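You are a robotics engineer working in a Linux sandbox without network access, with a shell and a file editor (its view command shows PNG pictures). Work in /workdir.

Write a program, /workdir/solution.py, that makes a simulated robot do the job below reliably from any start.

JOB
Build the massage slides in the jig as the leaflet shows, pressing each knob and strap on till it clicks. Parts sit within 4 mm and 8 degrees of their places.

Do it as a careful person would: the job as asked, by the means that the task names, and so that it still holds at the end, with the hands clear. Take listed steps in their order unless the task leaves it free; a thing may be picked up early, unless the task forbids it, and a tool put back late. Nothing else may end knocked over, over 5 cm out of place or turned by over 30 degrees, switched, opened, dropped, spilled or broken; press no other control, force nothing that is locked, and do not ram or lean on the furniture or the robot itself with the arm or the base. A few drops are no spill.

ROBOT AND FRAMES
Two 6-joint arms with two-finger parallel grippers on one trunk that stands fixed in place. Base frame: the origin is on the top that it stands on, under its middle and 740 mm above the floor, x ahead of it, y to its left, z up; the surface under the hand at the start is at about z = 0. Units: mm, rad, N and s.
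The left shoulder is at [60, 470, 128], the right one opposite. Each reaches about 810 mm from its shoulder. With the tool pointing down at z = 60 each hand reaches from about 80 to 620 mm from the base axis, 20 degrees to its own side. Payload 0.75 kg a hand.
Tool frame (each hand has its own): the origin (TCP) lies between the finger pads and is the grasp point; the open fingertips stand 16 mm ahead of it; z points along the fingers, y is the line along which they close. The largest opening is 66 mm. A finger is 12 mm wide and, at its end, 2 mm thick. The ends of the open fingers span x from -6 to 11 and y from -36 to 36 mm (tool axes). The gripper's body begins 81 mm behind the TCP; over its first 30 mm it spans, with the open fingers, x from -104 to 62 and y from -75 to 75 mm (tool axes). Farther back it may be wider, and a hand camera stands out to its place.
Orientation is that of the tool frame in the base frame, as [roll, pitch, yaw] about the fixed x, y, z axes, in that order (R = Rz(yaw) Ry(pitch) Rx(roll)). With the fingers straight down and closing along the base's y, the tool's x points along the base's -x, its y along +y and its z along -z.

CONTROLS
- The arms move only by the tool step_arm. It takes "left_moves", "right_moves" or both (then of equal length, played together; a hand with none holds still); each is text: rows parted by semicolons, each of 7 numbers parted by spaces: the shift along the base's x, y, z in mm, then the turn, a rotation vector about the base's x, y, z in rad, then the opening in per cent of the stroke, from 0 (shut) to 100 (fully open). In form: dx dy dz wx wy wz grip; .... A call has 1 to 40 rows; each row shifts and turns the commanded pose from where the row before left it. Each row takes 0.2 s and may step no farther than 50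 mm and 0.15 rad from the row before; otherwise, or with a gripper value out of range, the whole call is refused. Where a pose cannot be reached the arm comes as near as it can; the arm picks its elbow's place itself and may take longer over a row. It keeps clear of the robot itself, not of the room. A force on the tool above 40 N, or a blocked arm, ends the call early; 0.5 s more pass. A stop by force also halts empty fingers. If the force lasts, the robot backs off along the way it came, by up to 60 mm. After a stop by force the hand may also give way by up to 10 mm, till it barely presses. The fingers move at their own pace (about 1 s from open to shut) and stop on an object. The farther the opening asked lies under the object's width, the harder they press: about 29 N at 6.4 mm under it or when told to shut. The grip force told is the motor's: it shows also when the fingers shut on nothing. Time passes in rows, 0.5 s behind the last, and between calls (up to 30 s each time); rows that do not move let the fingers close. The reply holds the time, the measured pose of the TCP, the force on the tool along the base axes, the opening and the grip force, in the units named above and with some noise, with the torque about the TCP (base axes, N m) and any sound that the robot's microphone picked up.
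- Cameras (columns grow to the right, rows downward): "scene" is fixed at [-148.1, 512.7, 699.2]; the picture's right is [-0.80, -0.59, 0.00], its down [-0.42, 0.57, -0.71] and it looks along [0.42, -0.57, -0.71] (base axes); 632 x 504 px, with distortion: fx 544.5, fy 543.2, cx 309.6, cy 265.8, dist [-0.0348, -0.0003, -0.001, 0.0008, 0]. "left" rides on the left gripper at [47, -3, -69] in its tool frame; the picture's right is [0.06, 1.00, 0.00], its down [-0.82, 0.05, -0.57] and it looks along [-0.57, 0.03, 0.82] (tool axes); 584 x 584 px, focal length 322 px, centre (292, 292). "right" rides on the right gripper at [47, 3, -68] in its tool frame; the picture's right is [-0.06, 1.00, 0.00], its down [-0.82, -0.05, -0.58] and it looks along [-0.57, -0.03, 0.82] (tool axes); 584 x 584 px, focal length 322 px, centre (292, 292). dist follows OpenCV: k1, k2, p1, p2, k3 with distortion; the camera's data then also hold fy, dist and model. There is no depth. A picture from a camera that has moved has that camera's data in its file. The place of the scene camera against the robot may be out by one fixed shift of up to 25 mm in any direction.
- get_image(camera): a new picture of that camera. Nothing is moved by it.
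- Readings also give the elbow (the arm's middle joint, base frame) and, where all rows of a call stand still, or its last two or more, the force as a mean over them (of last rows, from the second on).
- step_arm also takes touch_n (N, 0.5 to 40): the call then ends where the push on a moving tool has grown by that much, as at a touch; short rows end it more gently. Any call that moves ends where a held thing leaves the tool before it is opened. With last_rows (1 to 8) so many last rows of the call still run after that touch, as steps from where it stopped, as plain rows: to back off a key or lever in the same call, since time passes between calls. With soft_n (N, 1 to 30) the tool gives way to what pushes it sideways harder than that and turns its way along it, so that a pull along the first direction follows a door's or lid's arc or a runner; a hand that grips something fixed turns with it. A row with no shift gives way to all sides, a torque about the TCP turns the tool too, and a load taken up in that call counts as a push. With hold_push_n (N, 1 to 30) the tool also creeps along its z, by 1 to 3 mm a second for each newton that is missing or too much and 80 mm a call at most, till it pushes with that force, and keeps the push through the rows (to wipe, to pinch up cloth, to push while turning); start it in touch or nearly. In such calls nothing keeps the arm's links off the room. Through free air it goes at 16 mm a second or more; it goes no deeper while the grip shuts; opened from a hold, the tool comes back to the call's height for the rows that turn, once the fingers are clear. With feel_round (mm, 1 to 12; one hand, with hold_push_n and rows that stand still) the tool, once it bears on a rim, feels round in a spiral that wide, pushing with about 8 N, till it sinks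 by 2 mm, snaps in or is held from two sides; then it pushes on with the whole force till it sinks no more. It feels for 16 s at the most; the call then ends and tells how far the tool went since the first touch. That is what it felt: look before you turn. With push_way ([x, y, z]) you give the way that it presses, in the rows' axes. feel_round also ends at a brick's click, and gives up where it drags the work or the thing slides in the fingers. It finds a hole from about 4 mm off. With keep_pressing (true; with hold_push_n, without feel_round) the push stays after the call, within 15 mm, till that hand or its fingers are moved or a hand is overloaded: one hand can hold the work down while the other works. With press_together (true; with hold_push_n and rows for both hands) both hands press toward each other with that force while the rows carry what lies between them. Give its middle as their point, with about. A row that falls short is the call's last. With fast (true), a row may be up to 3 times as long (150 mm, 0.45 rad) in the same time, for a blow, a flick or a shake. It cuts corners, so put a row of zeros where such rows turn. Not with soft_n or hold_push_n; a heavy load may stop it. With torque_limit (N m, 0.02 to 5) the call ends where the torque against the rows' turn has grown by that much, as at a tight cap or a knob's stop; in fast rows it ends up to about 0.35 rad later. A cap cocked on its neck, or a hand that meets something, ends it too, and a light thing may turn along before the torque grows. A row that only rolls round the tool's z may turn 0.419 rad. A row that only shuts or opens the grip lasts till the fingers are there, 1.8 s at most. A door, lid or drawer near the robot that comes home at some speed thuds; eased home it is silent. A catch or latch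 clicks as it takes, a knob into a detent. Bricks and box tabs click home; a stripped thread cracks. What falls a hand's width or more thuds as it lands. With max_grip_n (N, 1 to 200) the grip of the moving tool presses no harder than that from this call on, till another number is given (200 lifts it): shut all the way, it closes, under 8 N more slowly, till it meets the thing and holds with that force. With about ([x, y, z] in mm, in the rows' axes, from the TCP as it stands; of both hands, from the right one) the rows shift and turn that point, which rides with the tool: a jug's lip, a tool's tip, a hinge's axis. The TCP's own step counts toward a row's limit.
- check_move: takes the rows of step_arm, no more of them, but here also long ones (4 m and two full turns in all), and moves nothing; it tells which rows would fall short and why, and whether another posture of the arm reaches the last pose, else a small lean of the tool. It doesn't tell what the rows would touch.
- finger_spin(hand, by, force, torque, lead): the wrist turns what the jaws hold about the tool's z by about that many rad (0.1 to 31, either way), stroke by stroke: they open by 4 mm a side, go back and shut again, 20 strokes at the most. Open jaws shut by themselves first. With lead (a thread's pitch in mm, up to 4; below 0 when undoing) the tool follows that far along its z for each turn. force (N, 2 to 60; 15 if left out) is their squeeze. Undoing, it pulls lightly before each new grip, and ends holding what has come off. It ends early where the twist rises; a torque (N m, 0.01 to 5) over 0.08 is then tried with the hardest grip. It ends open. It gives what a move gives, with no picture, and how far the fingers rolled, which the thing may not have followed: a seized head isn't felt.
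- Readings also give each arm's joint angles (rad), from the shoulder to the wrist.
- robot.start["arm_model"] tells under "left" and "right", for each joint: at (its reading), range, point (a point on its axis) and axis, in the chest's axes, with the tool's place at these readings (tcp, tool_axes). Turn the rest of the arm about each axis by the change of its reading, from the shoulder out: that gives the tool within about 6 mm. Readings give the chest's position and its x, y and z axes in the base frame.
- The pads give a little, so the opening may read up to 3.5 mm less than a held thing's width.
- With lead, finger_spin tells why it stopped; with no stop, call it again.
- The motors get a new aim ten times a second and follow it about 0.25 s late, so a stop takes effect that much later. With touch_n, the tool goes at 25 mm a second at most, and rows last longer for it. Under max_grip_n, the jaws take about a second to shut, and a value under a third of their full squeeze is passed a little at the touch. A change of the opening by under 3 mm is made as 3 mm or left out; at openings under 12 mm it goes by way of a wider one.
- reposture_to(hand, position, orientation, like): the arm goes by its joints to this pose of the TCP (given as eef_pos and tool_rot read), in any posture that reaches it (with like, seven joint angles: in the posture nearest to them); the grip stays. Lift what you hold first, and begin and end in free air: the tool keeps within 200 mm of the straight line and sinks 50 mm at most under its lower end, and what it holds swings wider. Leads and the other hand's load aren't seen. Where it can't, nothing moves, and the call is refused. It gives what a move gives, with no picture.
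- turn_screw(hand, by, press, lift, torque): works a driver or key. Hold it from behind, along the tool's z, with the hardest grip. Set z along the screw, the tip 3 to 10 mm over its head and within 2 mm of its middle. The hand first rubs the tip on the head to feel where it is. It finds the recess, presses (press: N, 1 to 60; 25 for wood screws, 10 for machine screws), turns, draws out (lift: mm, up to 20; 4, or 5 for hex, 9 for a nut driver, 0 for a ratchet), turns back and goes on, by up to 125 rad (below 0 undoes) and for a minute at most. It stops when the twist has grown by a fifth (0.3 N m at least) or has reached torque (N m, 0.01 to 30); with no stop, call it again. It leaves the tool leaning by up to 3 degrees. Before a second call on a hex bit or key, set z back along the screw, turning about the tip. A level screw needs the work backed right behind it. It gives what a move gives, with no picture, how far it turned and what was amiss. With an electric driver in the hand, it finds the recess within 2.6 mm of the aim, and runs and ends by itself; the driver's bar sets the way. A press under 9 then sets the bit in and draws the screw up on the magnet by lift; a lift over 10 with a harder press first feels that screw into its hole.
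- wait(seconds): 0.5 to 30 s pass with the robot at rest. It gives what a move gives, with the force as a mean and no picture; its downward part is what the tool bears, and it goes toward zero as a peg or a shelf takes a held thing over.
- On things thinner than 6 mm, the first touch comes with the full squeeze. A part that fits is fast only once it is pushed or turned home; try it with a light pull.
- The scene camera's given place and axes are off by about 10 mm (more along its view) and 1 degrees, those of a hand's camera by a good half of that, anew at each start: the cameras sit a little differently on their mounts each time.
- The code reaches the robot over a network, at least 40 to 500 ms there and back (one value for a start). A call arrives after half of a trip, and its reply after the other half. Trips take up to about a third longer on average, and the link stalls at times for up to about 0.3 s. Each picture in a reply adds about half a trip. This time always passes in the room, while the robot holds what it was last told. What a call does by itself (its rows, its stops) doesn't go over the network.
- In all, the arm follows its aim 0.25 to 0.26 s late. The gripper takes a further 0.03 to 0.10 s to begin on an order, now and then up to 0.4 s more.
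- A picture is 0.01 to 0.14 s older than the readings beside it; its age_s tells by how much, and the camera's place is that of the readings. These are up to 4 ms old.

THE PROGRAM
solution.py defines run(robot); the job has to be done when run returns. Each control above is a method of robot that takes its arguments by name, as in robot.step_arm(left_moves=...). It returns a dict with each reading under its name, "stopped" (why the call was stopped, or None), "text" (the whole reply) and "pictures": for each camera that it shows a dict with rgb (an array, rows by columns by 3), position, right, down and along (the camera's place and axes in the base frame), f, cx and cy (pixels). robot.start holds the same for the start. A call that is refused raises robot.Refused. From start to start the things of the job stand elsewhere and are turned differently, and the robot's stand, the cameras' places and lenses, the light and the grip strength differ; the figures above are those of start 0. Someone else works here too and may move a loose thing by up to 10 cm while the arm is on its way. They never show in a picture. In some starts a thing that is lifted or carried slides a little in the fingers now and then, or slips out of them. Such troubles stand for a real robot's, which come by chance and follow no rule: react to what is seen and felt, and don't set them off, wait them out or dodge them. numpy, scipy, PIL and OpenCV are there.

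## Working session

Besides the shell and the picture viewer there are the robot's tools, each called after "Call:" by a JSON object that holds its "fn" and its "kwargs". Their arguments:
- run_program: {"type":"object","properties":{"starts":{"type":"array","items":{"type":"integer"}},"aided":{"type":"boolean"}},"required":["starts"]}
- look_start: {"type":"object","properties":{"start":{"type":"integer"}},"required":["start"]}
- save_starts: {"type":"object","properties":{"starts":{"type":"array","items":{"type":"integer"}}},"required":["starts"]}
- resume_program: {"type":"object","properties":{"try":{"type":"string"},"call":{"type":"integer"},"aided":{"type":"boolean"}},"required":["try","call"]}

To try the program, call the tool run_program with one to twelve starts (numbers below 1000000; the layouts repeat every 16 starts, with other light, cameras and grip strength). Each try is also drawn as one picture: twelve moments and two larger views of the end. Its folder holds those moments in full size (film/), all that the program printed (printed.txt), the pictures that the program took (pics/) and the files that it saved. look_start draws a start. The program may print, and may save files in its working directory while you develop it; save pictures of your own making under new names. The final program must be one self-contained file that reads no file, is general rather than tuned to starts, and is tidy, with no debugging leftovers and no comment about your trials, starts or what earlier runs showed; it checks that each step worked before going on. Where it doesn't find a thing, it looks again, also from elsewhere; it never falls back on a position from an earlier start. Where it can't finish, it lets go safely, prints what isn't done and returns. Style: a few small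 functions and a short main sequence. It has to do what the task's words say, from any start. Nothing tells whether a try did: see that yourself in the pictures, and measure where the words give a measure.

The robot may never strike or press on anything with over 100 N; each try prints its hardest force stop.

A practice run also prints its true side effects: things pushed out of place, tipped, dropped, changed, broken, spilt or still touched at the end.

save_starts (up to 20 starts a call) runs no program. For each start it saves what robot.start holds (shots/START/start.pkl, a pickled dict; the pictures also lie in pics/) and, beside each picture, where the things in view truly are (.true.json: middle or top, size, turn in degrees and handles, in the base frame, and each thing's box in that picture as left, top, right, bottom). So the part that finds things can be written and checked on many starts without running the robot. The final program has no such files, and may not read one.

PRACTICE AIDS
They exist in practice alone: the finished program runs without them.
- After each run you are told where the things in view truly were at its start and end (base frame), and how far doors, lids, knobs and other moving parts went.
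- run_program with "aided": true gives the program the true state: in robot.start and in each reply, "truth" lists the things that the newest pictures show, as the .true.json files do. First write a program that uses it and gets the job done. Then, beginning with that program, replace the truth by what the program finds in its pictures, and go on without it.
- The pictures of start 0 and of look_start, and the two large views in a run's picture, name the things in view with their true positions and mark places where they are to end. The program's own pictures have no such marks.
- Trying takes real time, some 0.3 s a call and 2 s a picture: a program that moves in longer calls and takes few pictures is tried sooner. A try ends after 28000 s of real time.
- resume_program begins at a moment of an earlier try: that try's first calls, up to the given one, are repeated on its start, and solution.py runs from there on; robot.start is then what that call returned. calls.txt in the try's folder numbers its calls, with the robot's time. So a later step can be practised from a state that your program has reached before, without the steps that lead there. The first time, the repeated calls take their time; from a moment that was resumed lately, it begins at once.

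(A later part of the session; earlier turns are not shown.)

View /workdir/tmp/scene0.png

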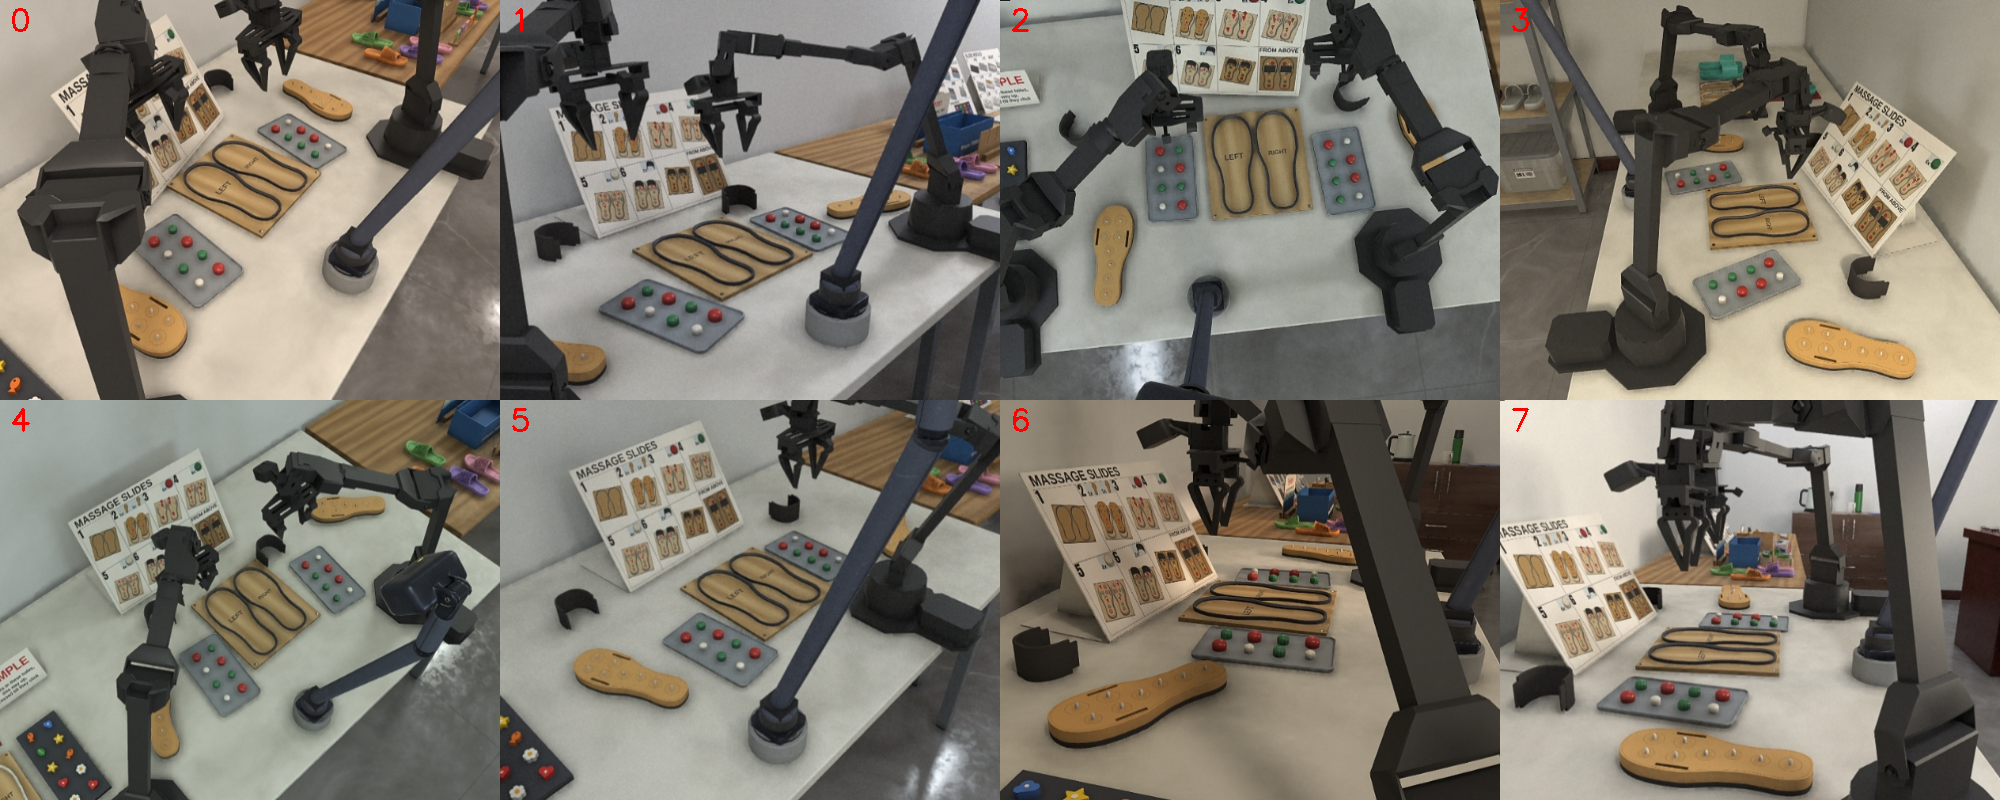

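View /workdir/tmp/scene1.png

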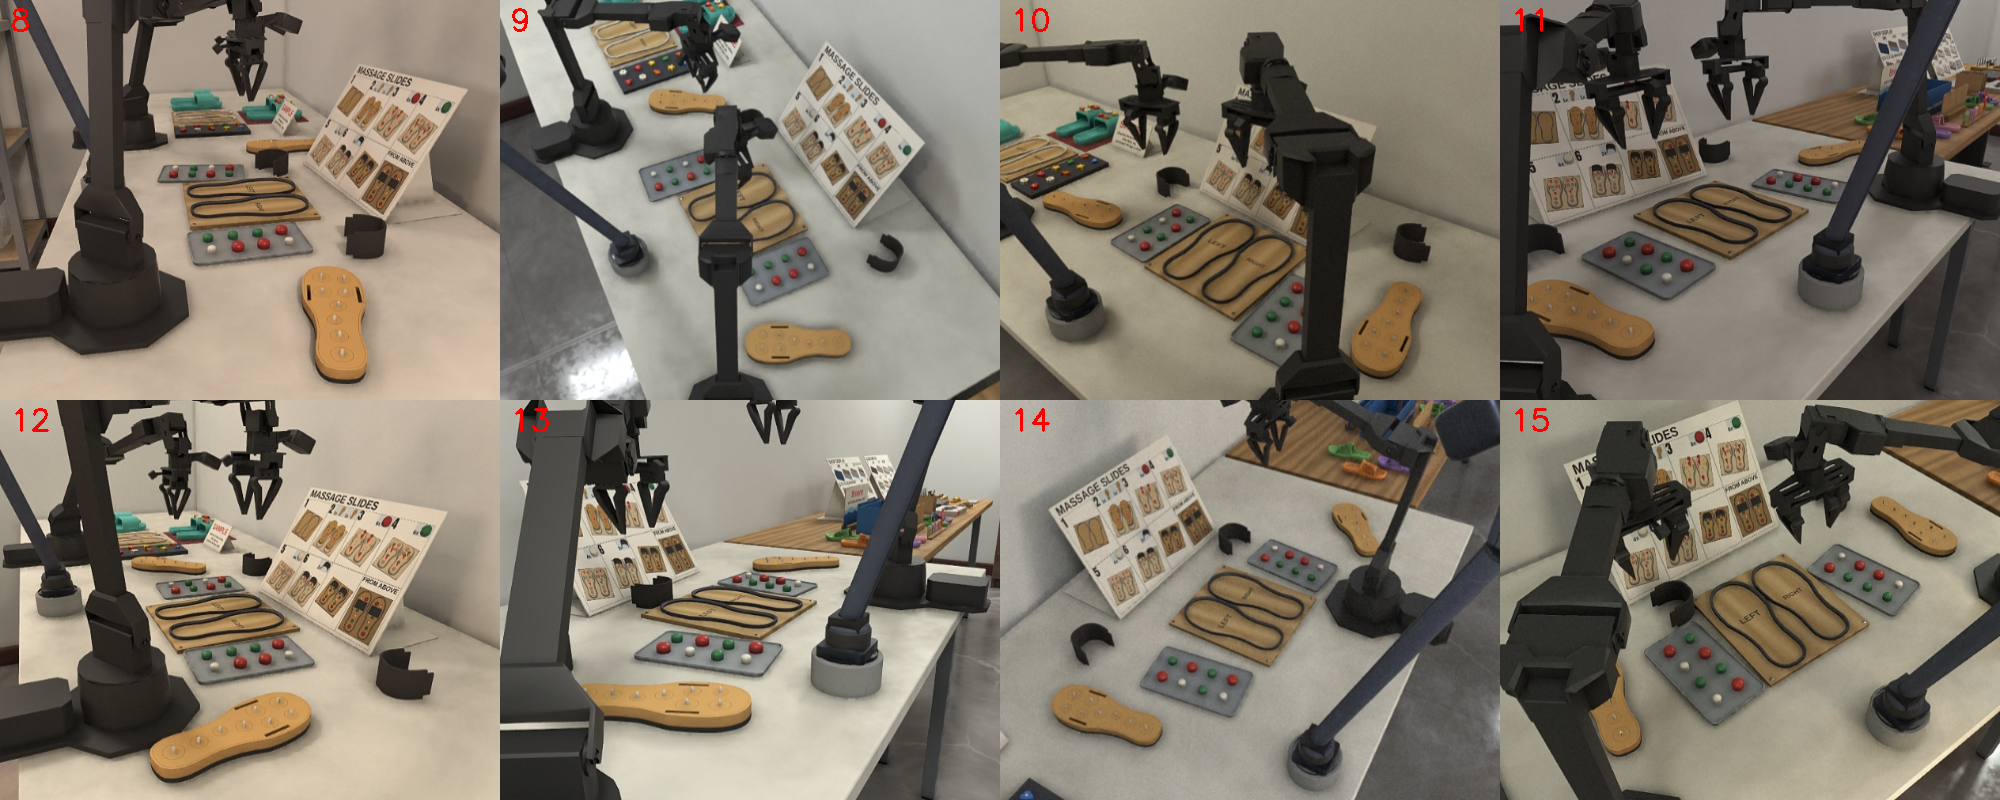

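View /workdir/tmp/left0.png

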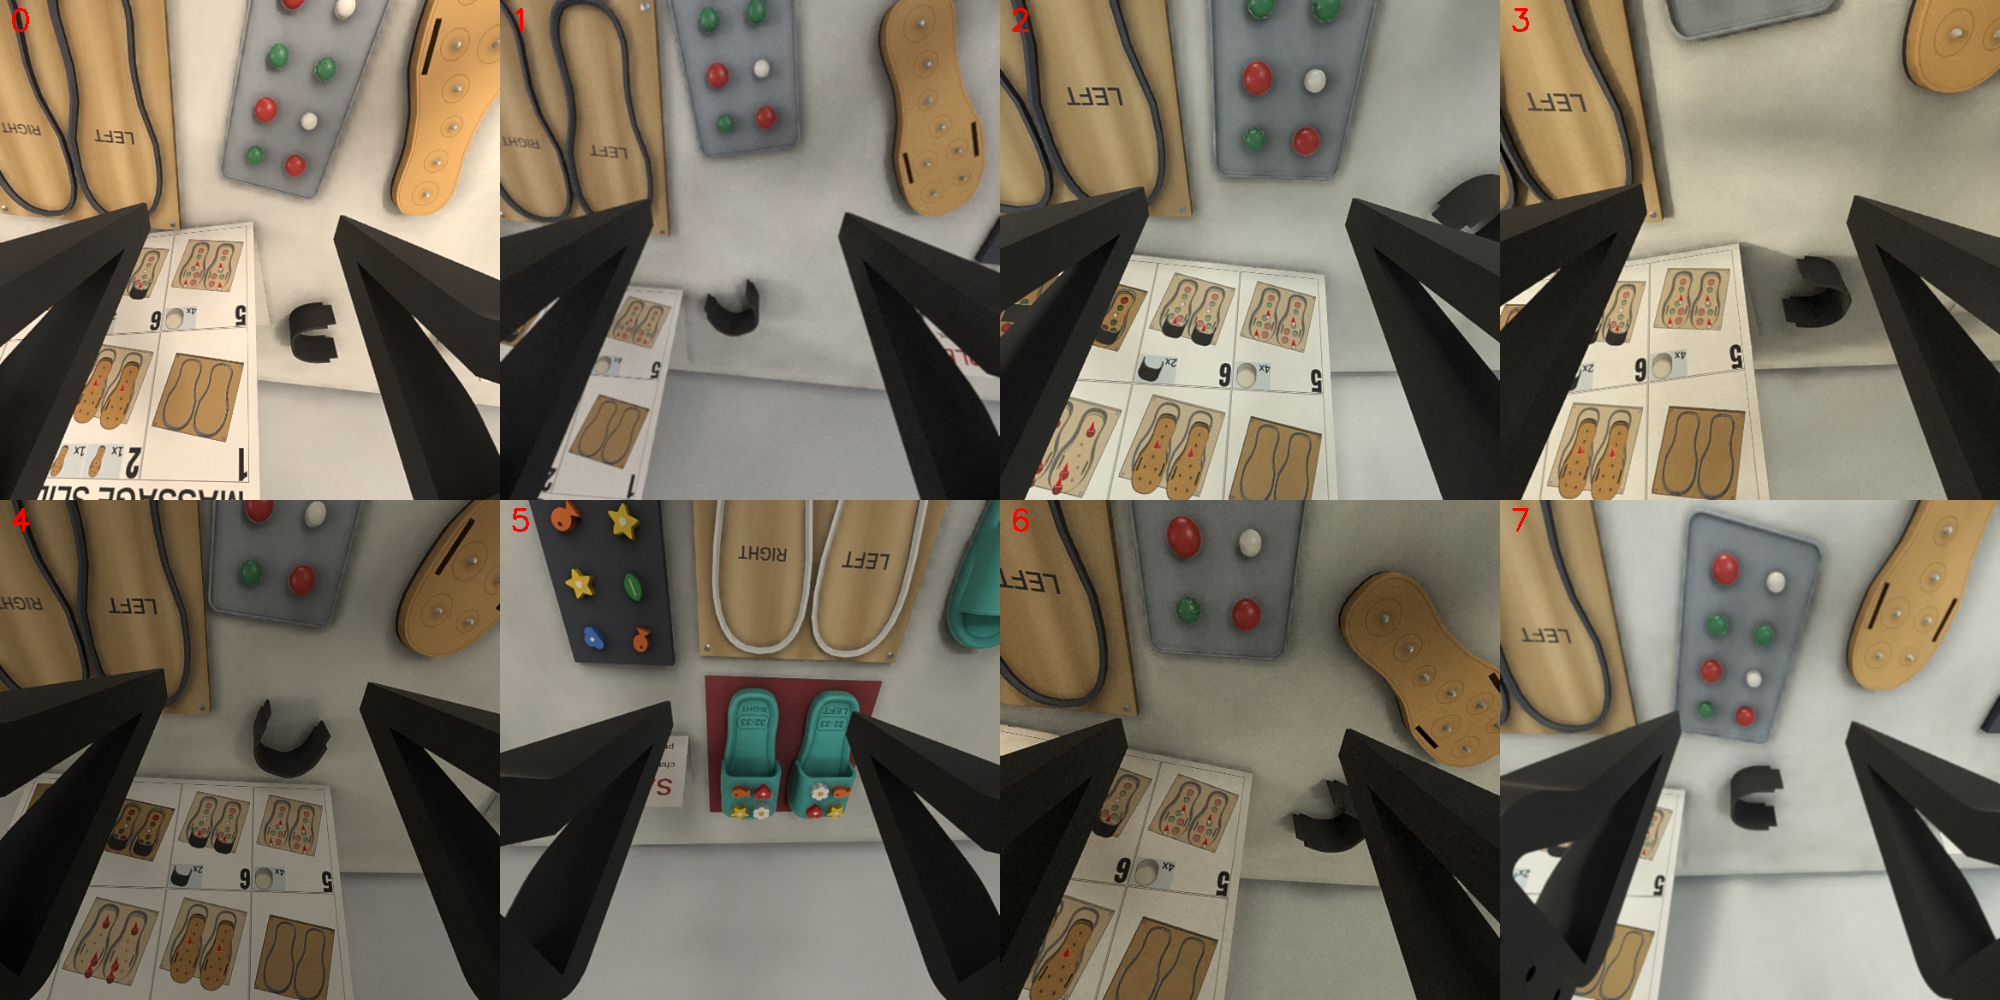

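```bash
cd /workdir; python3 -c "
import json,glob
for s in range(16):
    th={}
    for f in glob.glob(f'shots/{s}/pics/*.true.json'):
        for t in json.load(open(f))['things']:
            th[(t['name'],tuple(t['centre']))]=t
    print(s)
    for k,t in sorted(th.items()):
        if 'knob' not in k[0]: print('   ',t['name'],t['centre'],t['size'],t['yaw'],t['tilt'],{a:b for a,b in t.items() if a not in ('name','centre','size','yaw','tilt','box','foot_top_z')})
    import numpy as np
    for sg in (1,-1):
        kn=[t for k,t in th.items() if 'knob' in k[0]]
        print('   knobs',len(kn), sorted(set(t['yaw'] for t in kn))) if sg==1 else None
"
```

```text
0
    left-foot massage sole [277.0, 312.0, 15.0] [92.0, 243.0, 29.0] 94.0 0 {}
    right-foot massage sole [358.0, -502.0, 15.0] [92.0, 243.0, 29.0] 77.0 0 {}
    sandal strap [606.0, 232.0, 26.0] [79.0, 52.0, 69.0] 15.0 90 {}
   knobs 13 [-103.0, -99.0]
1
    left-foot massage sole [266.0, 386.0, 15.0] [92.0, 243.0, 29.0] -58.0 0 {}
    right-foot massage sole [249.0, -486.0, 15.0] [92.0, 243.0, 29.0] 162.0 0 {}
    sandal strap [567.0, 186.0, 26.0] [79.0, 52.0, 69.0] 121.0 90 {}
   knobs 13 [-95.0, -77.0]
2
    left-foot massage sole [125.0, 228.0, 15.0] [92.0, 243.0, 29.0] -100.0 0 {}
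    right-foot massage sole [333.0, -581.0, 15.0] [92.0, 243.0, 29.0] -84.0 0 {}
    sandal strap [447.0, 292.0, 26.0] [79.0, 52.0, 69.0] -124.0 90 {}
   knobs 13 [-92.0, -86.0]
3
    left-foot massage sole [203.0, 292.0, 15.0] [92.0, 243.0, 29.0] -95.0 0 {}
    right-foot massage sole [431.0, -547.0, 15.0] [92.0, 243.0, 29.0] 68.0 0 {}
    sandal strap [553.0, 210.0, 26.0] [79.0, 52.0, 69.0] 172.0 90 {}
   knobs 13 [-78.0, -69.0]
4
    left-foot massage sole [264.0, 293.0, 15.0] [92.0, 243.0, 29.0] -111.0 0 {}
    right-foot massage sole [402.0, -578.0, 15.0] [92.0, 243.0, 29.0] -35.0 0 {}
    sandal strap [480.0, 116.0, 26.0] [79.0, 52.0, 69.0] 69.0 90 {}
   knobs 13 [-98.0, -97.0]
5
    left-foot massage sole [296.0, 90.0, 15.0] [92.0, 243.0, 29.0] -69.0 0 {}
    right-foot massage sole [218.0, -741.0, 15.0] [92.0, 243.0, 29.0] 35.0 0 {}
    sandal strap [546.0, 51.0, 26.0] [79.0, 52.0, 69.0] 91.0 90 {}
   knobs 13 [-91.0, -84.0]
6
    left-foot massage sole [386.0, 217.0, 15.0] [92.0, 243.0, 29.0] -34.0 0 {}
    right-foot massage sole [245.0, -644.0, 15.0] [92.0, 243.0, 29.0] 79.0 0 {}
    sandal strap [571.0, 166.0, 26.0] [79.0, 52.0, 69.0] 156.0 90 {}
   knobs 13 [-88.0, -83.0]
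7
    left-foot massage sole [263.0, 324.0, 15.0] [92.0, 243.0, 29.0] -98.0 0 {}
    right-foot massage sole [331.0, -553.0, 15.0] [92.0, 243.0, 29.0] 9.0 0 {}
    sandal strap [548.0, 177.0, 26.0] [79.0, 52.0, 69.0] -1.0 90 {}
   knobs 13 [-99.0, -92.0]
8
    left-foot massage sole [514.0, 287.0, 15.0] [92.0, 243.0, 29.0] 89.0 0 {}
    right-foot massage sole [364.0, -564.0, 15.0] [92.0, 243.0, 29.0] -15.0 0 {}
    sandal strap [431.0, 94.0, 26.0] [79.0, 52.0, 69.0] 118.0 90 {}
   knobs 13 [-99.0, -88.0]
9
    left-foot massage sole [350.0, 450.0, 15.0] [92.0, 243.0, 29.0] 58.0 0 {}
    right-foot massage sole [272.0, -390.0, 15.0] [92.0, 243.0, 29.0] 63.0 0 {}
    sandal strap [482.0, 266.0, 26.0] [79.0, 52.0, 69.0] 173.0 90 {}
   knobs 13 [-94.0, -93.0]
10
    left-foot massage sole [234.0, 324.0, 15.0] [92.0, 243.0, 29.0] -169.0 0 {}
    right-foot massage sole [347.0, -460.0, 15.0] [92.0, 243.0, 29.0] 96.0 0 {}
    sandal strap [462.0, 232.0, 26.0] [79.0, 52.0, 69.0] 179.0 90 {}
   knobs 13 [-90.0, -86.0]
11
    left-foot massage sole [235.0, 293.0, 15.0] [92.0, 243.0, 29.0] -79.0 0 {}
    right-foot massage sole [332.0, -589.0, 15.0] [92.0, 243.0, 29.0] -18.0 0 {}
    sandal strap [460.0, 242.0, 26.0] [79.0, 52.0, 69.0] 92.0 90 {}
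   knobs 13 [-87.0, -81.0]
12
    left-foot massage sole [327.0, 231.0, 15.0] [92.0, 243.0, 29.0] 47.0 0 {}
    right-foot massage sole [183.0, -601.0, 15.0] [92.0, 243.0, 29.0] -81.0 0 {}
    sandal strap [558.0, 98.0, 26.0] [79.0, 52.0, 69.0] -71.0 90 {}
   knobs 13 [-95.0, -93.0]
13
    left-foot massage sole [179.0, 201.0, 15.0] [92.0, 243.0, 29.0] 115.0 0 {}
    right-foot massage sole [372.0, -615.0, 15.0] [92.0, 243.0, 29.0] -50.0 0 {}
    sandal strap [407.0, 192.0, 26.0] [79.0, 52.0, 69.0] -124.0 90 {}
   knobs 13 [-96.0, -79.0]
14
    left-foot massage sole [409.0, 108.0, 15.0] [92.0, 243.0, 29.0] -82.0 0 {}
    right-foot massage sole [205.0, -749.0, 15.0] [92.0, 243.0, 29.0] -139.0 0 {}
    sandal strap [561.0, -22.0, 26.0] [79.0, 52.0, 69.0] 80.0 90 {}
   knobs 13 [-95.0, -82.0]
15
    left-foot massage sole [339.0, 378.0, 15.0] [92.0, 243.0, 29.0] -97.0 0 {}
    right-foot massage sole [348.0, -432.0, 15.0] [92.0, 243.0, 29.0] 89.0 0 {}
    sandal strap [451.0, 162.0, 26.0] [79.0, 52.0, 69.0] 2.0 90 {}
   knobs 13 [-85.0, -76.0]
```

```bash
cd /workdir; cat > solution.py <<'EOF'
import numpy as np, pickle, time
from scipy.spatial.transform import Rotation as Rot

def pose(r, h):
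    return np.array(r[h+'_eef_pos'], float), Rot.from_euler('xyz', r[h+'_tool_rot'])

def down(yaw=0, pitch=0):
    return Rot.from_euler('z', yaw, degrees=True)*Rot.from_euler('y', pitch, degrees=True)*Rot.from_matrix(np.diag([-1,1,-1.]))

def run(robot):
    st = {'r': robot.start}
    print(robot.start.keys())
    print(robot.start.get('truth'))
    print([a for a in dir(robot) if not a.startswith('_')])
    def go(h, p, R, g=100, **k):
        p0, R0 = pose(st['r'], h)
        d = np.array(p)-p0; w = (R*R0.inv()).as_rotvec()
        n = int(max(1, np.ceil(np.linalg.norm(d)/35), np.ceil(np.linalg.norm(w)/0.12)))
        row = ' '.join('%.4f' % v for v in [*(d/n), *(w/n), g])
        t=time.time()
        r = robot.step_arm(**{h+'_moves': ';'.join([row]*n)}, **k)
        st['r'] = r
        print(h, p, 'real', time.time()-t, list(r['pictures'].keys()))
        print(r['text'])
        return r
    def pic(h):
        t=time.time()
        r = robot.get_image(camera=h)
        print('pic', time.time()-t, r.keys(), r['text'])
    go('left', [330, 250, 300], down(0))
    go('right', [430, -80, 250], down(0, -20))
    pic('right')
    go('right', [520, -20, 200], down(0, -20))
    pic('right')
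    go('right', [510, -140, 150], down(0, -20))
    pic('right')
    go('right', [500, -180, 100], down(0, -10))
    pic('right')
    go('right', [350, -180, 250], down(0, 20))
    go('right', [340, -500, 200], down(0, 30))
    pic('right')
    go('left', [277, 312, 150], down(0, 30))
    pic('left')
    go('left', [277, 312, 80], down(0, 0))
    pic('left')
    go('left', [277, 200, 200], down(0, 0))
    go('left', [299, 129, 50], down(0, 0))
    pic('left')
    go('left', [299, 129, 150], down(0, 0))
    go('left', [590, 232, 110], down(0, 0))
    pic('left')
    pic('scene')
EOF
```

```text
(no output)
```

Call:
{"fn": "run_program", "kwargs": {"starts": [0], "aided": true}}

```text
start 0: the program ran to its end; ended at 26 s after 23 calls; force stops 0; side effects: none; picture: runs/003_start0/film.png
truly, at the start (base frame, mm): left-foot massage sole middle [277.0, 312.0, 15.0], turned 94.0 degrees; right-foot massage sole middle [358.0, -502.0, 15.0], turned 77.0 degrees; large red knob middle [299.0, 129.0, 12.0], turned -99.0 degrees; ribbed green knob middle [347.0, 121.0, 11.0], turned -99.0 degrees; small white knob middle [307.0, 176.0, 11.0], turned -99.0 degrees; ribbed green knob middle [260.0, 184.0, 11.0], turned -99.0 degrees; large red knob middle [205.0, 144.0, 12.0], turned -99.0 degrees; ribbed green knob middle [252.0, 137.0, 11.0], turned -99.0 degrees; large red knob middle [354.0, 168.0, 12.0], turned -99.0 degrees; small white knob middle [212.0, 192.0, 11.0], turned -99.0 degrees; sandal strap middle [606.0, 232.0, 26.0], turned 15.0 degrees; large red knob middle [313.0, -344.0, 12.0], turned -103.0 degrees; ribbed green knob middle [231.0, -275.0, 11.0], turned -103.0 degrees; small white knob middle [220.0, -321.0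, 11.0], turned -103.0 degrees; ribbed green knob middle [277.0, -286.0, 11.0], turned -103.0 degrees; large red knob middle [266.0, -333.0, 12.0], turned -103.0 degrees
truly, at the end (base frame, mm): left-foot massage sole middle [372.0, 327.0, 15.0], turned 94.0 degrees; right-foot massage sole middle [358.0, -502.0, 15.0], turned 77.0 degrees; large red knob middle [299.0, 129.0, 12.0], turned -99.0 degrees; ribbed green knob middle [347.0, 121.0, 11.0], turned -99.0 degrees; small white knob middle [307.0, 176.0, 11.0], turned -99.0 degrees; ribbed green knob middle [260.0, 184.0, 11.0], turned -99.0 degrees; large red knob middle [205.0, 144.0, 12.0], turned -99.0 degrees; ribbed green knob middle [252.0, 137.0, 11.0], turned -99.0 degrees; large red knob middle [354.0, 168.0, 12.0], turned -99.0 degrees; small white knob middle [212.0, 192.0, 11.0], turned -99.0 degrees; sandal strap middle [606.0, 232.0, 26.0], turned 15.0 degrees; large red knob middle [313.0, -344.0, 12.0], turned -103.0 degrees; ribbed green knob middle [231.0, -275.0, 11.0], turned -103.0 degrees; small white knob middle [220.0, -321.0, 11.0], turned -103.0 degrees; ribbed green knob middle [277.0, -286.0, 11.0], turned -103.0 degrees; large red knob middle [266.0, -333.0, 12.0], turned -103.0 degrees
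94.0]
right_eef_pos: [333.2, -502.1, 217.1]
right_tool_rot: [3.096, -0.504, -3.129]
right_contact_force: [0.6, 1.3, 1.4]
right_moment: [0.05, 0.05, -0.01]
right_grip_width: 66.0
right_gripper_force: 0.0
right_joint angles: [-0.106, 0.047, 0.0, 1.634, -0.014, 1.967, -0.112]
right_elbow: [133.1, -478.0, 425.1]
left joints allow a turn about the tool's z of: [4.014, -2.094]
chest position: [0.1, -0.0, 128.1]
chest axes: [[1.0, 0.0, 0.0], [0.0, 1.0, 0.0], [0.0, 0.0, 1.0]]
pic 0.4478433132171631 dict_keys(['stopped', 'text', 'taken', 'truth', 'pictures']) taken
left [299, 129, 150] real 0.3667740821838379 []
clock: 23.1
left_eef_pos: [299.1, 124.6, 131.1]
left_tool_rot: [3.115, -0.015, -3.137]
left_contact_force: [0.1, 0.3, -3.9]
left_moment: [-0.1, -0.09, 0.0]
left_grip_width: 66.0
left_gripper_force: 0.1
left_joint angles: [0.965, 0.262, 0.0, 1.552, 0.0, 1.36, 0.97]
left_elbow: [137.0, 359.1, 403.0]
right_eef_pos: [333.0, -501.9, 217.2]
right_tool_rot: [3.096, -0.504, -3.129]
right_contact_force: [2.3, 0.0, 0.8]
right_moment: [0.04, 0.01, -0.02]
right_grip_width: 66.0
right_gripper_force: 0.1
right_joint angles: [-0.106, 0.047, 0.0, 1.634, -0.014, 1.967, -0.112]
right_elbow: [133.1, -478.0, 425.1]
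left joints allow a turn about the tool's z of: [4.014, -2.094]
chest position: [0.1, -0.0, 128.1]
chest axes: [[1.0, 0.0, 0.0], [0.0, 1.0, 0.0], [0.0, 0.0, 1.0]]
left [590, 232, 110] real 0.676337718963623 []
clock: 25.7
left_eef_pos: [581.9, 227.3, 120.0]
left_tool_rot: [-3.114, -0.003, 3.142]
left_contact_force: [-7.5, 3.7, 0.5]
left_moment: [-0.01, -0.03, -0.05]
left_grip_width: 66.0
left_gripper_force: 0.0
left_joint angles: [0.426, 1.011, 0.0, 0.279, 0.028, 1.843, 0.433]
left_elbow: [320.1, 351.9, 236.9]
left hand out of reach, approached as far as the arm can: row 9 (row 9: the arm is stretched; short by 6.0 mm and 0.0 rad)
right_eef_pos: [332.9, -502.0, 217.2]
right_tool_rot: [3.096, -0.504, -3.129]
right_contact_force: [2.7, -0.3, 0.3]
right_moment: [0.04, 0.02, 0.02]
right_grip_width: 66.0
right_gripper_force: 0.1
right_joint angles: [-0.108, 0.047, 0.0, 1.634, -0.014, 1.967, -0.112]
right_elbow: [133.1, -478.0, 425.1]
left joints allow a turn about the tool's z of: [3.491, -2.618]
chest position: [0.1, -0.0, 128.1]
chest axes: [[1.0, 0.0, 0.0], [0.0, 1.0, 0.0], [0.0, 0.0, 1.0]]
pic 0.7310523986816406 dict_keys(['stopped', 'text', 'taken', 'truth', 'pictures']) taken
pic 0.5759565830230713 dict_keys(['stopped', 'text', 'taken', 'truth', 'pictures']) taken
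```

```bash
cd /workdir/runs/003_start0; ls -R . | head -70; head -c 5000 printed.txt; cat calls.txt | head -30
```

```text
.:
calls.txt
film
film.png
pics
printed.txt
solution.py

./film:
00_0s.png
01_7s.png
02_7s.png
03_13s.png
04_13s.png
05_20s.png
06_20s.png
07_26s.png
08_26s.png
09_26s.png
10_26s.png
11_26s.png

./pics:
000_left.json
000_left.png
000_right.json
000_right.png
000_scene.json
000_scene.png
003_right.json
003_right.png
005_right.json
005_right.png
008_right.json
008_right.png
010_right.json
010_right.png
014_right.json
014_right.png
016_left.json
016_left.png
018_left.json
018_left.png
022_left.json
022_left.png
026_left.json
026_left.png
027_scene.json
027_scene.png
dict_keys(['stopped', 'text', 'clock', 'left_eef_pos', 'left_tool_rot', 'left_contact_force', 'left_moment', 'left_grip_width', 'left_gripper_force', 'left_joint angles', 'left_elbow', 'right_eef_pos', 'right_tool_rot', 'right_contact_force', 'right_moment', 'right_grip_width', 'right_gripper_force', 'right_joint angles', 'right_elbow', 'chest position', 'chest axes', 'truth', 'pictures', 'arm_model'])
[{'name': 'left-foot massage sole', 'centre': [277.0, 312.0, 15.0], 'size': [92.0, 243.0, 29.0], 'yaw': 94.0, 'tilt': 0, 'foot_top_z': [0.0, 29.0]}, {'name': 'right-foot massage sole', 'centre': [358.0, -502.0, 15.0], 'size': [92.0, 243.0, 29.0], 'yaw': 77.0, 'tilt': 0, 'foot_top_z': [0.0, 29.0]}, {'name': 'large red knob', 'centre': [299.0, 129.0, 12.0], 'size': [24.0, 24.0, 16.0], 'yaw': -99.0, 'tilt': 0, 'foot_top_z': [4.0, 20.0]}, {'name': 'ribbed green knob', 'centre': [347.0, 121.0, 11.0], 'size': [20.0, 20.0, 15.0], 'yaw': -99.0, 'tilt': 0, 'foot_top_z': [4.0, 19.0]}, {'name': 'small white knob', 'centre': [307.0, 176.0, 11.0], 'size': [16.0, 16.0, 14.0], 'yaw': -99.0, 'tilt': 0, 'foot_top_z':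 [4.0, 18.0]}, {'name': 'ribbed green knob', 'centre': [260.0, 184.0, 11.0], 'size': [20.0, 20.0, 15.0], 'yaw': -99.0, 'tilt': 0, 'foot_top_z': [4.0, 19.0]}, {'name': 'large red knob', 'centre': [205.0, 144.0, 12.0], 'size': [24.0, 24.0, 16.0], 'yaw': -99.0, 'tilt': 0, 'foot_top_z': [4.0, 20.0]}, {'name': 'ribbed green knob', 'centre': [252.0, 137.0, 11.0], 'size': [20.0, 20.0, 15.0], 'yaw': -99.0, 'tilt': 0, 'foot_top_z': [4.0, 19.0]}, {'name': 'large red knob', 'centre': [354.0, 168.0, 12.0], 'size': [24.0, 24.0, 16.0], 'yaw': -99.0, 'tilt': 0, 'foot_top_z': [4.0, 20.0]}, {'name': 'small white knob', 'centre': [212.0, 192.0, 11.0], 'size': [16.0, 16.0, 14.0], 'yaw': -99.0, 'tilt': 0, 'foot_top_z': [4.0, 18.0]}, {'name': 'sandal strap', 'centre': [606.0, 232.0, 26.0], 'size': [79.0, 52.0, 69.0], 'yaw': 15.0, 'tilt': 90, 'foot_top_z': [0.0, 52.0]}, {'name': 'large red knob', 'centre': [313.0, -344.0, 12.0], 'size': [24.0, 24.0, 16.0], 'yaw': -103.0, 'tilt': 0, 'foot_top_z': [4.0, 20.0]}, {'name': 'ribbed green knob', 'centre': [231.0, -275.0, 11.0], 'size': [20.0, 20.0, 15.0], 'yaw': -103.0, 'tilt': 0, 'foot_top_z': [4.0, 19.0]}, {'name': 'small white knob', 'centre': [220.0, -321.0, 11.0], 'size': [16.0, 16.0, 14.0], 'yaw': -103.0, 'tilt': 0, 'foot_top_z': [4.0, 18.0]}, {'name': 'ribbed green knob', 'centre': [277.0, -286.0, 11.0], 'size': [20.0, 20.0, 15.0], 'yaw': -103.0, 'tilt': 0, 'foot_top_z': [4.0, 19.0]}, {'name': 'large red knob', 'centre': [266.0, -333.0, 12.0], 'size': [24.0, 24.0, 16.0], 'yaw': -103.0, 'tilt': 0, 'foot_top_z': [4.0, 20.0]}]
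['Refused', 'start']
left [330, 250, 300] real 0.43568897247314453 []
clock: 1.4
left_eef_pos: [331.7, 246.6, 298.6]
left_tool_rot: [3.14, -0.01, -3.14]
left_contact_force: [5.4, -4.9, 3.9]
left_moment: [-0.09, -0.15, 0.01]
left_grip_width: 66.0
left_gripper_force: 0.1
left_joint angles: [0.684, 0.009, 0.0, 1.325, 0.005, 1.819, 0.688]
left_elbow: [107.8, 431.0, 428.1]
right_eef_pos: [266.2, -114.6, 275.5]
right_tool_rot: [-3.133, -0.007, -3.14]
right_contact_force: [-0.7, -1.7, -1.6]
right_moment: [0.07, -0.06, 0.0]
right_grip_width: 66.0
right_gripper_force: 0.2
right_joint angles: [1.044, 0.209, 0.0, 1.14, 0.002, 1.805, 1.044]
right_elbow: [121.0, -366.1, 409.0]
left joints allow a turn about the tool's z of: [3.665, -2.269]
chest position: [0.1, -0.0, 128.1]
chest axes: [[1.0, 0.0, 0.0], [0.0, 1.0, 0.0], [0.0, 0.0, 1.0]]
right [430, -80, 250] real 0.4805631637573242 []
clock: 3.2
left_eef_pos: [331.9, 247.9, 298.2]
left_tool_rot: [3.138, -0.012, -3.14]
left_contact_force: [4.8, -5.5, 3.2]
left_moment: [-0.05, -0.09, 0.04]
left_grip_width: 66.0
left_gripper_force: 0.0
left_joint angles: [0.682, 0.007, 0.0, 1.326, 0.005, 1.819, 0.684]
left_elbow: [107.8, 431.0, 428.1]
right_eef_pos: [424.1, -81.7, 249.3]
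right_tool_rot: [-3.141, 0.338, -3.138]
right_contact_force: [-7.2, -9.7, -5.5]
right_moment: [-0.05, 0.18, -0.04]
right_grip_width: 66.0
right_gripper_force: 0.1
right_joint angles: [0.916, 0.517, 0.0, 0.791, -0.265, 1.623, 0.869]
right_elbow: [182.1, -311.9, 360.0]
right joints allow a turn about the tool's z of: [2.094, -3.84]
chest position: [0.1, -0.0, 128.1]
chest axes: [[1.0, 0.0, 0.0], [0.0, 1.0, 0.0], [0.0, 0.0, 1.0]]
pic 0.49918150901794434 dict_keys(['stopped', 'text', 'taken', 'truth', 'pictures']) taken
right [520, -20, 200] real 0.3348677158355713 []
clock: 4.7
left_eef_pos: [331.7, 248.2, 298.2]
left_tool_rot: [3.138, -0.012, -3.14]
left_contact_force: [4.5, -3.9, 3.0]
left_moment: [-0.07, -0.11, 0.06]
left_grip_width: 66.0
left_gripper_force: 0.1
left_joint angles: [0.682, 0.007, 0.0, 1.328, 0.005, 1.82, 0.684]
left_elbow: [107.8, 431.0, 428.1]
right_eef_pos: [462.9, -56.0, 229.9]
right_tool_rot: [3.138, 0.347, -3.134]
right_contact_force: [-3.7, -5.5, -2.1]
right_moment: [0.09, -0.02, 0.03]
right_grip_width: 66.0
right_gripper_force: 0.0
right_join1 1.4 s step_arm
2 3.2 s step_arm
3 3.4 s get_image
4 4.7 s step_arm
5 4.9 s get_image
6 6.7 s step_arm
7 7.0 s get_image
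8 8.2 s step_arm
9 8.4 s get_image
10 10.7 s step_arm
11 13.4 s step_arm
12 13.7 s get_image
13 15.6 s step_arm
14 15.8 s get_image
15 17.6 s step_arm
16 17.8 s get_image
17 19.7 s step_arm
18 21.5 s step_arm
19 21.7 s get_image
20 23.1 s step_arm
21 25.7 s step_arm
22 25.9 s get_image
23 26.3 s get_image
```

View /workdir/runs/003_start0/film.png

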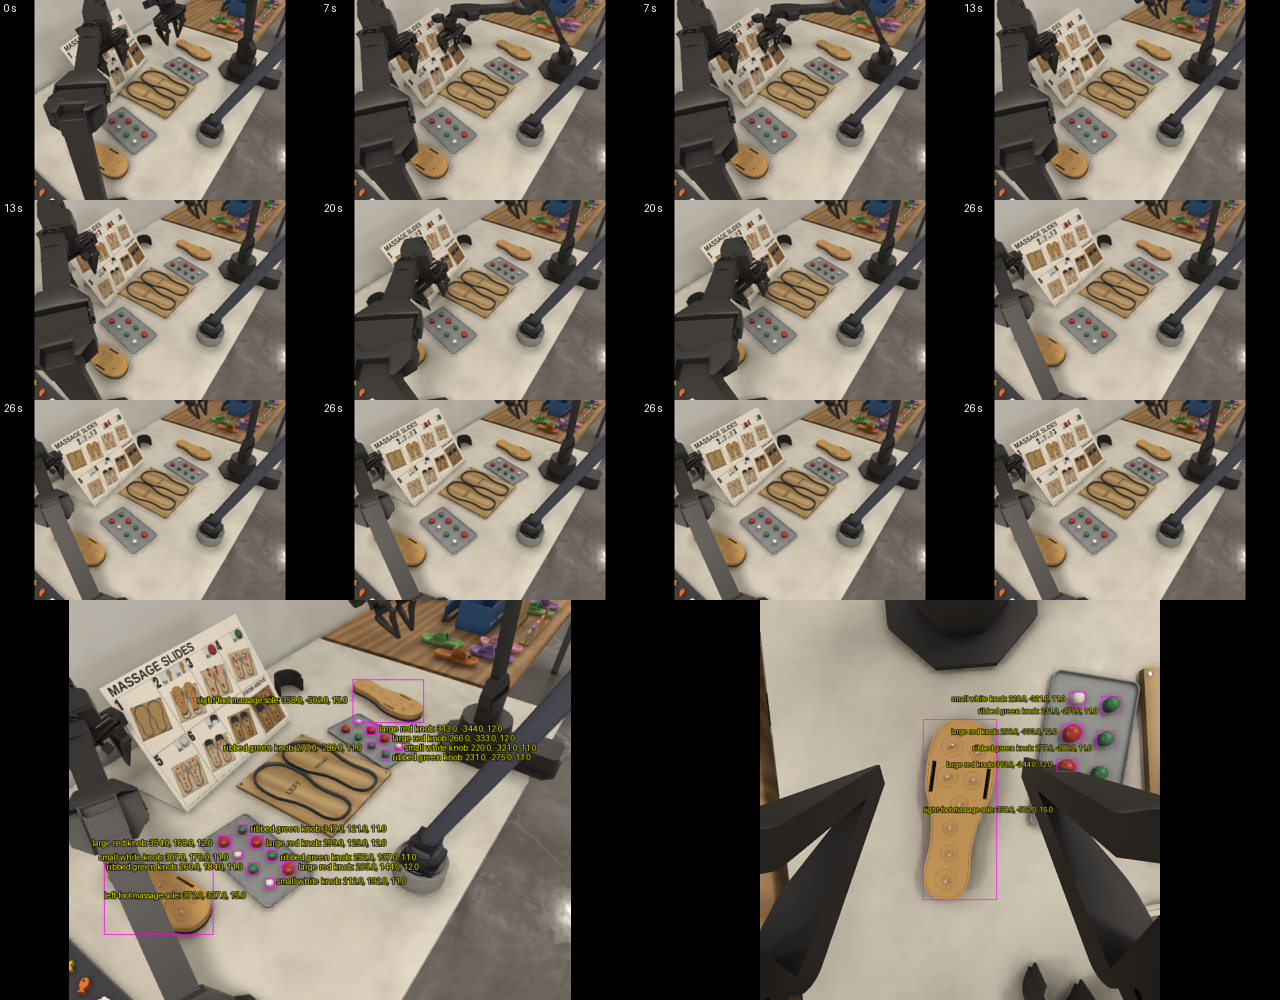

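```bash
cd /workdir/runs/003_start0/pics; python3 -c "
import cv2, numpy as np
ims=[cv2.imread(f) for f in ['003_right.png','005_right.png','008_right.png','010_right.png']]
ims=[cv2.resize(i[::-1,::-1],None,fx=1.6,fy=1.6,interpolation=cv2.INTER_CUBIC) for i in ims]
cv2.imwrite('/workdir/tmp/a.png',np.vstack([np.hstack(ims[:2]),np.hstack(ims[2:])]))
ims=[cv2.imread(f) for f in ['016_left.png','018_left.png','022_left.png','026_left.png']]
ims=[cv2.resize(i[::-1,::-1],None,fx=1.3,fy=1.3,interpolation=cv2.INTER_CUBIC) for i in ims]
cv2.imwrite('/workdir/tmp/b.png',np.vstack([np.hstack(ims[:2]),np.hstack(ims[2:])]))
"
```

```text
(no output)
```

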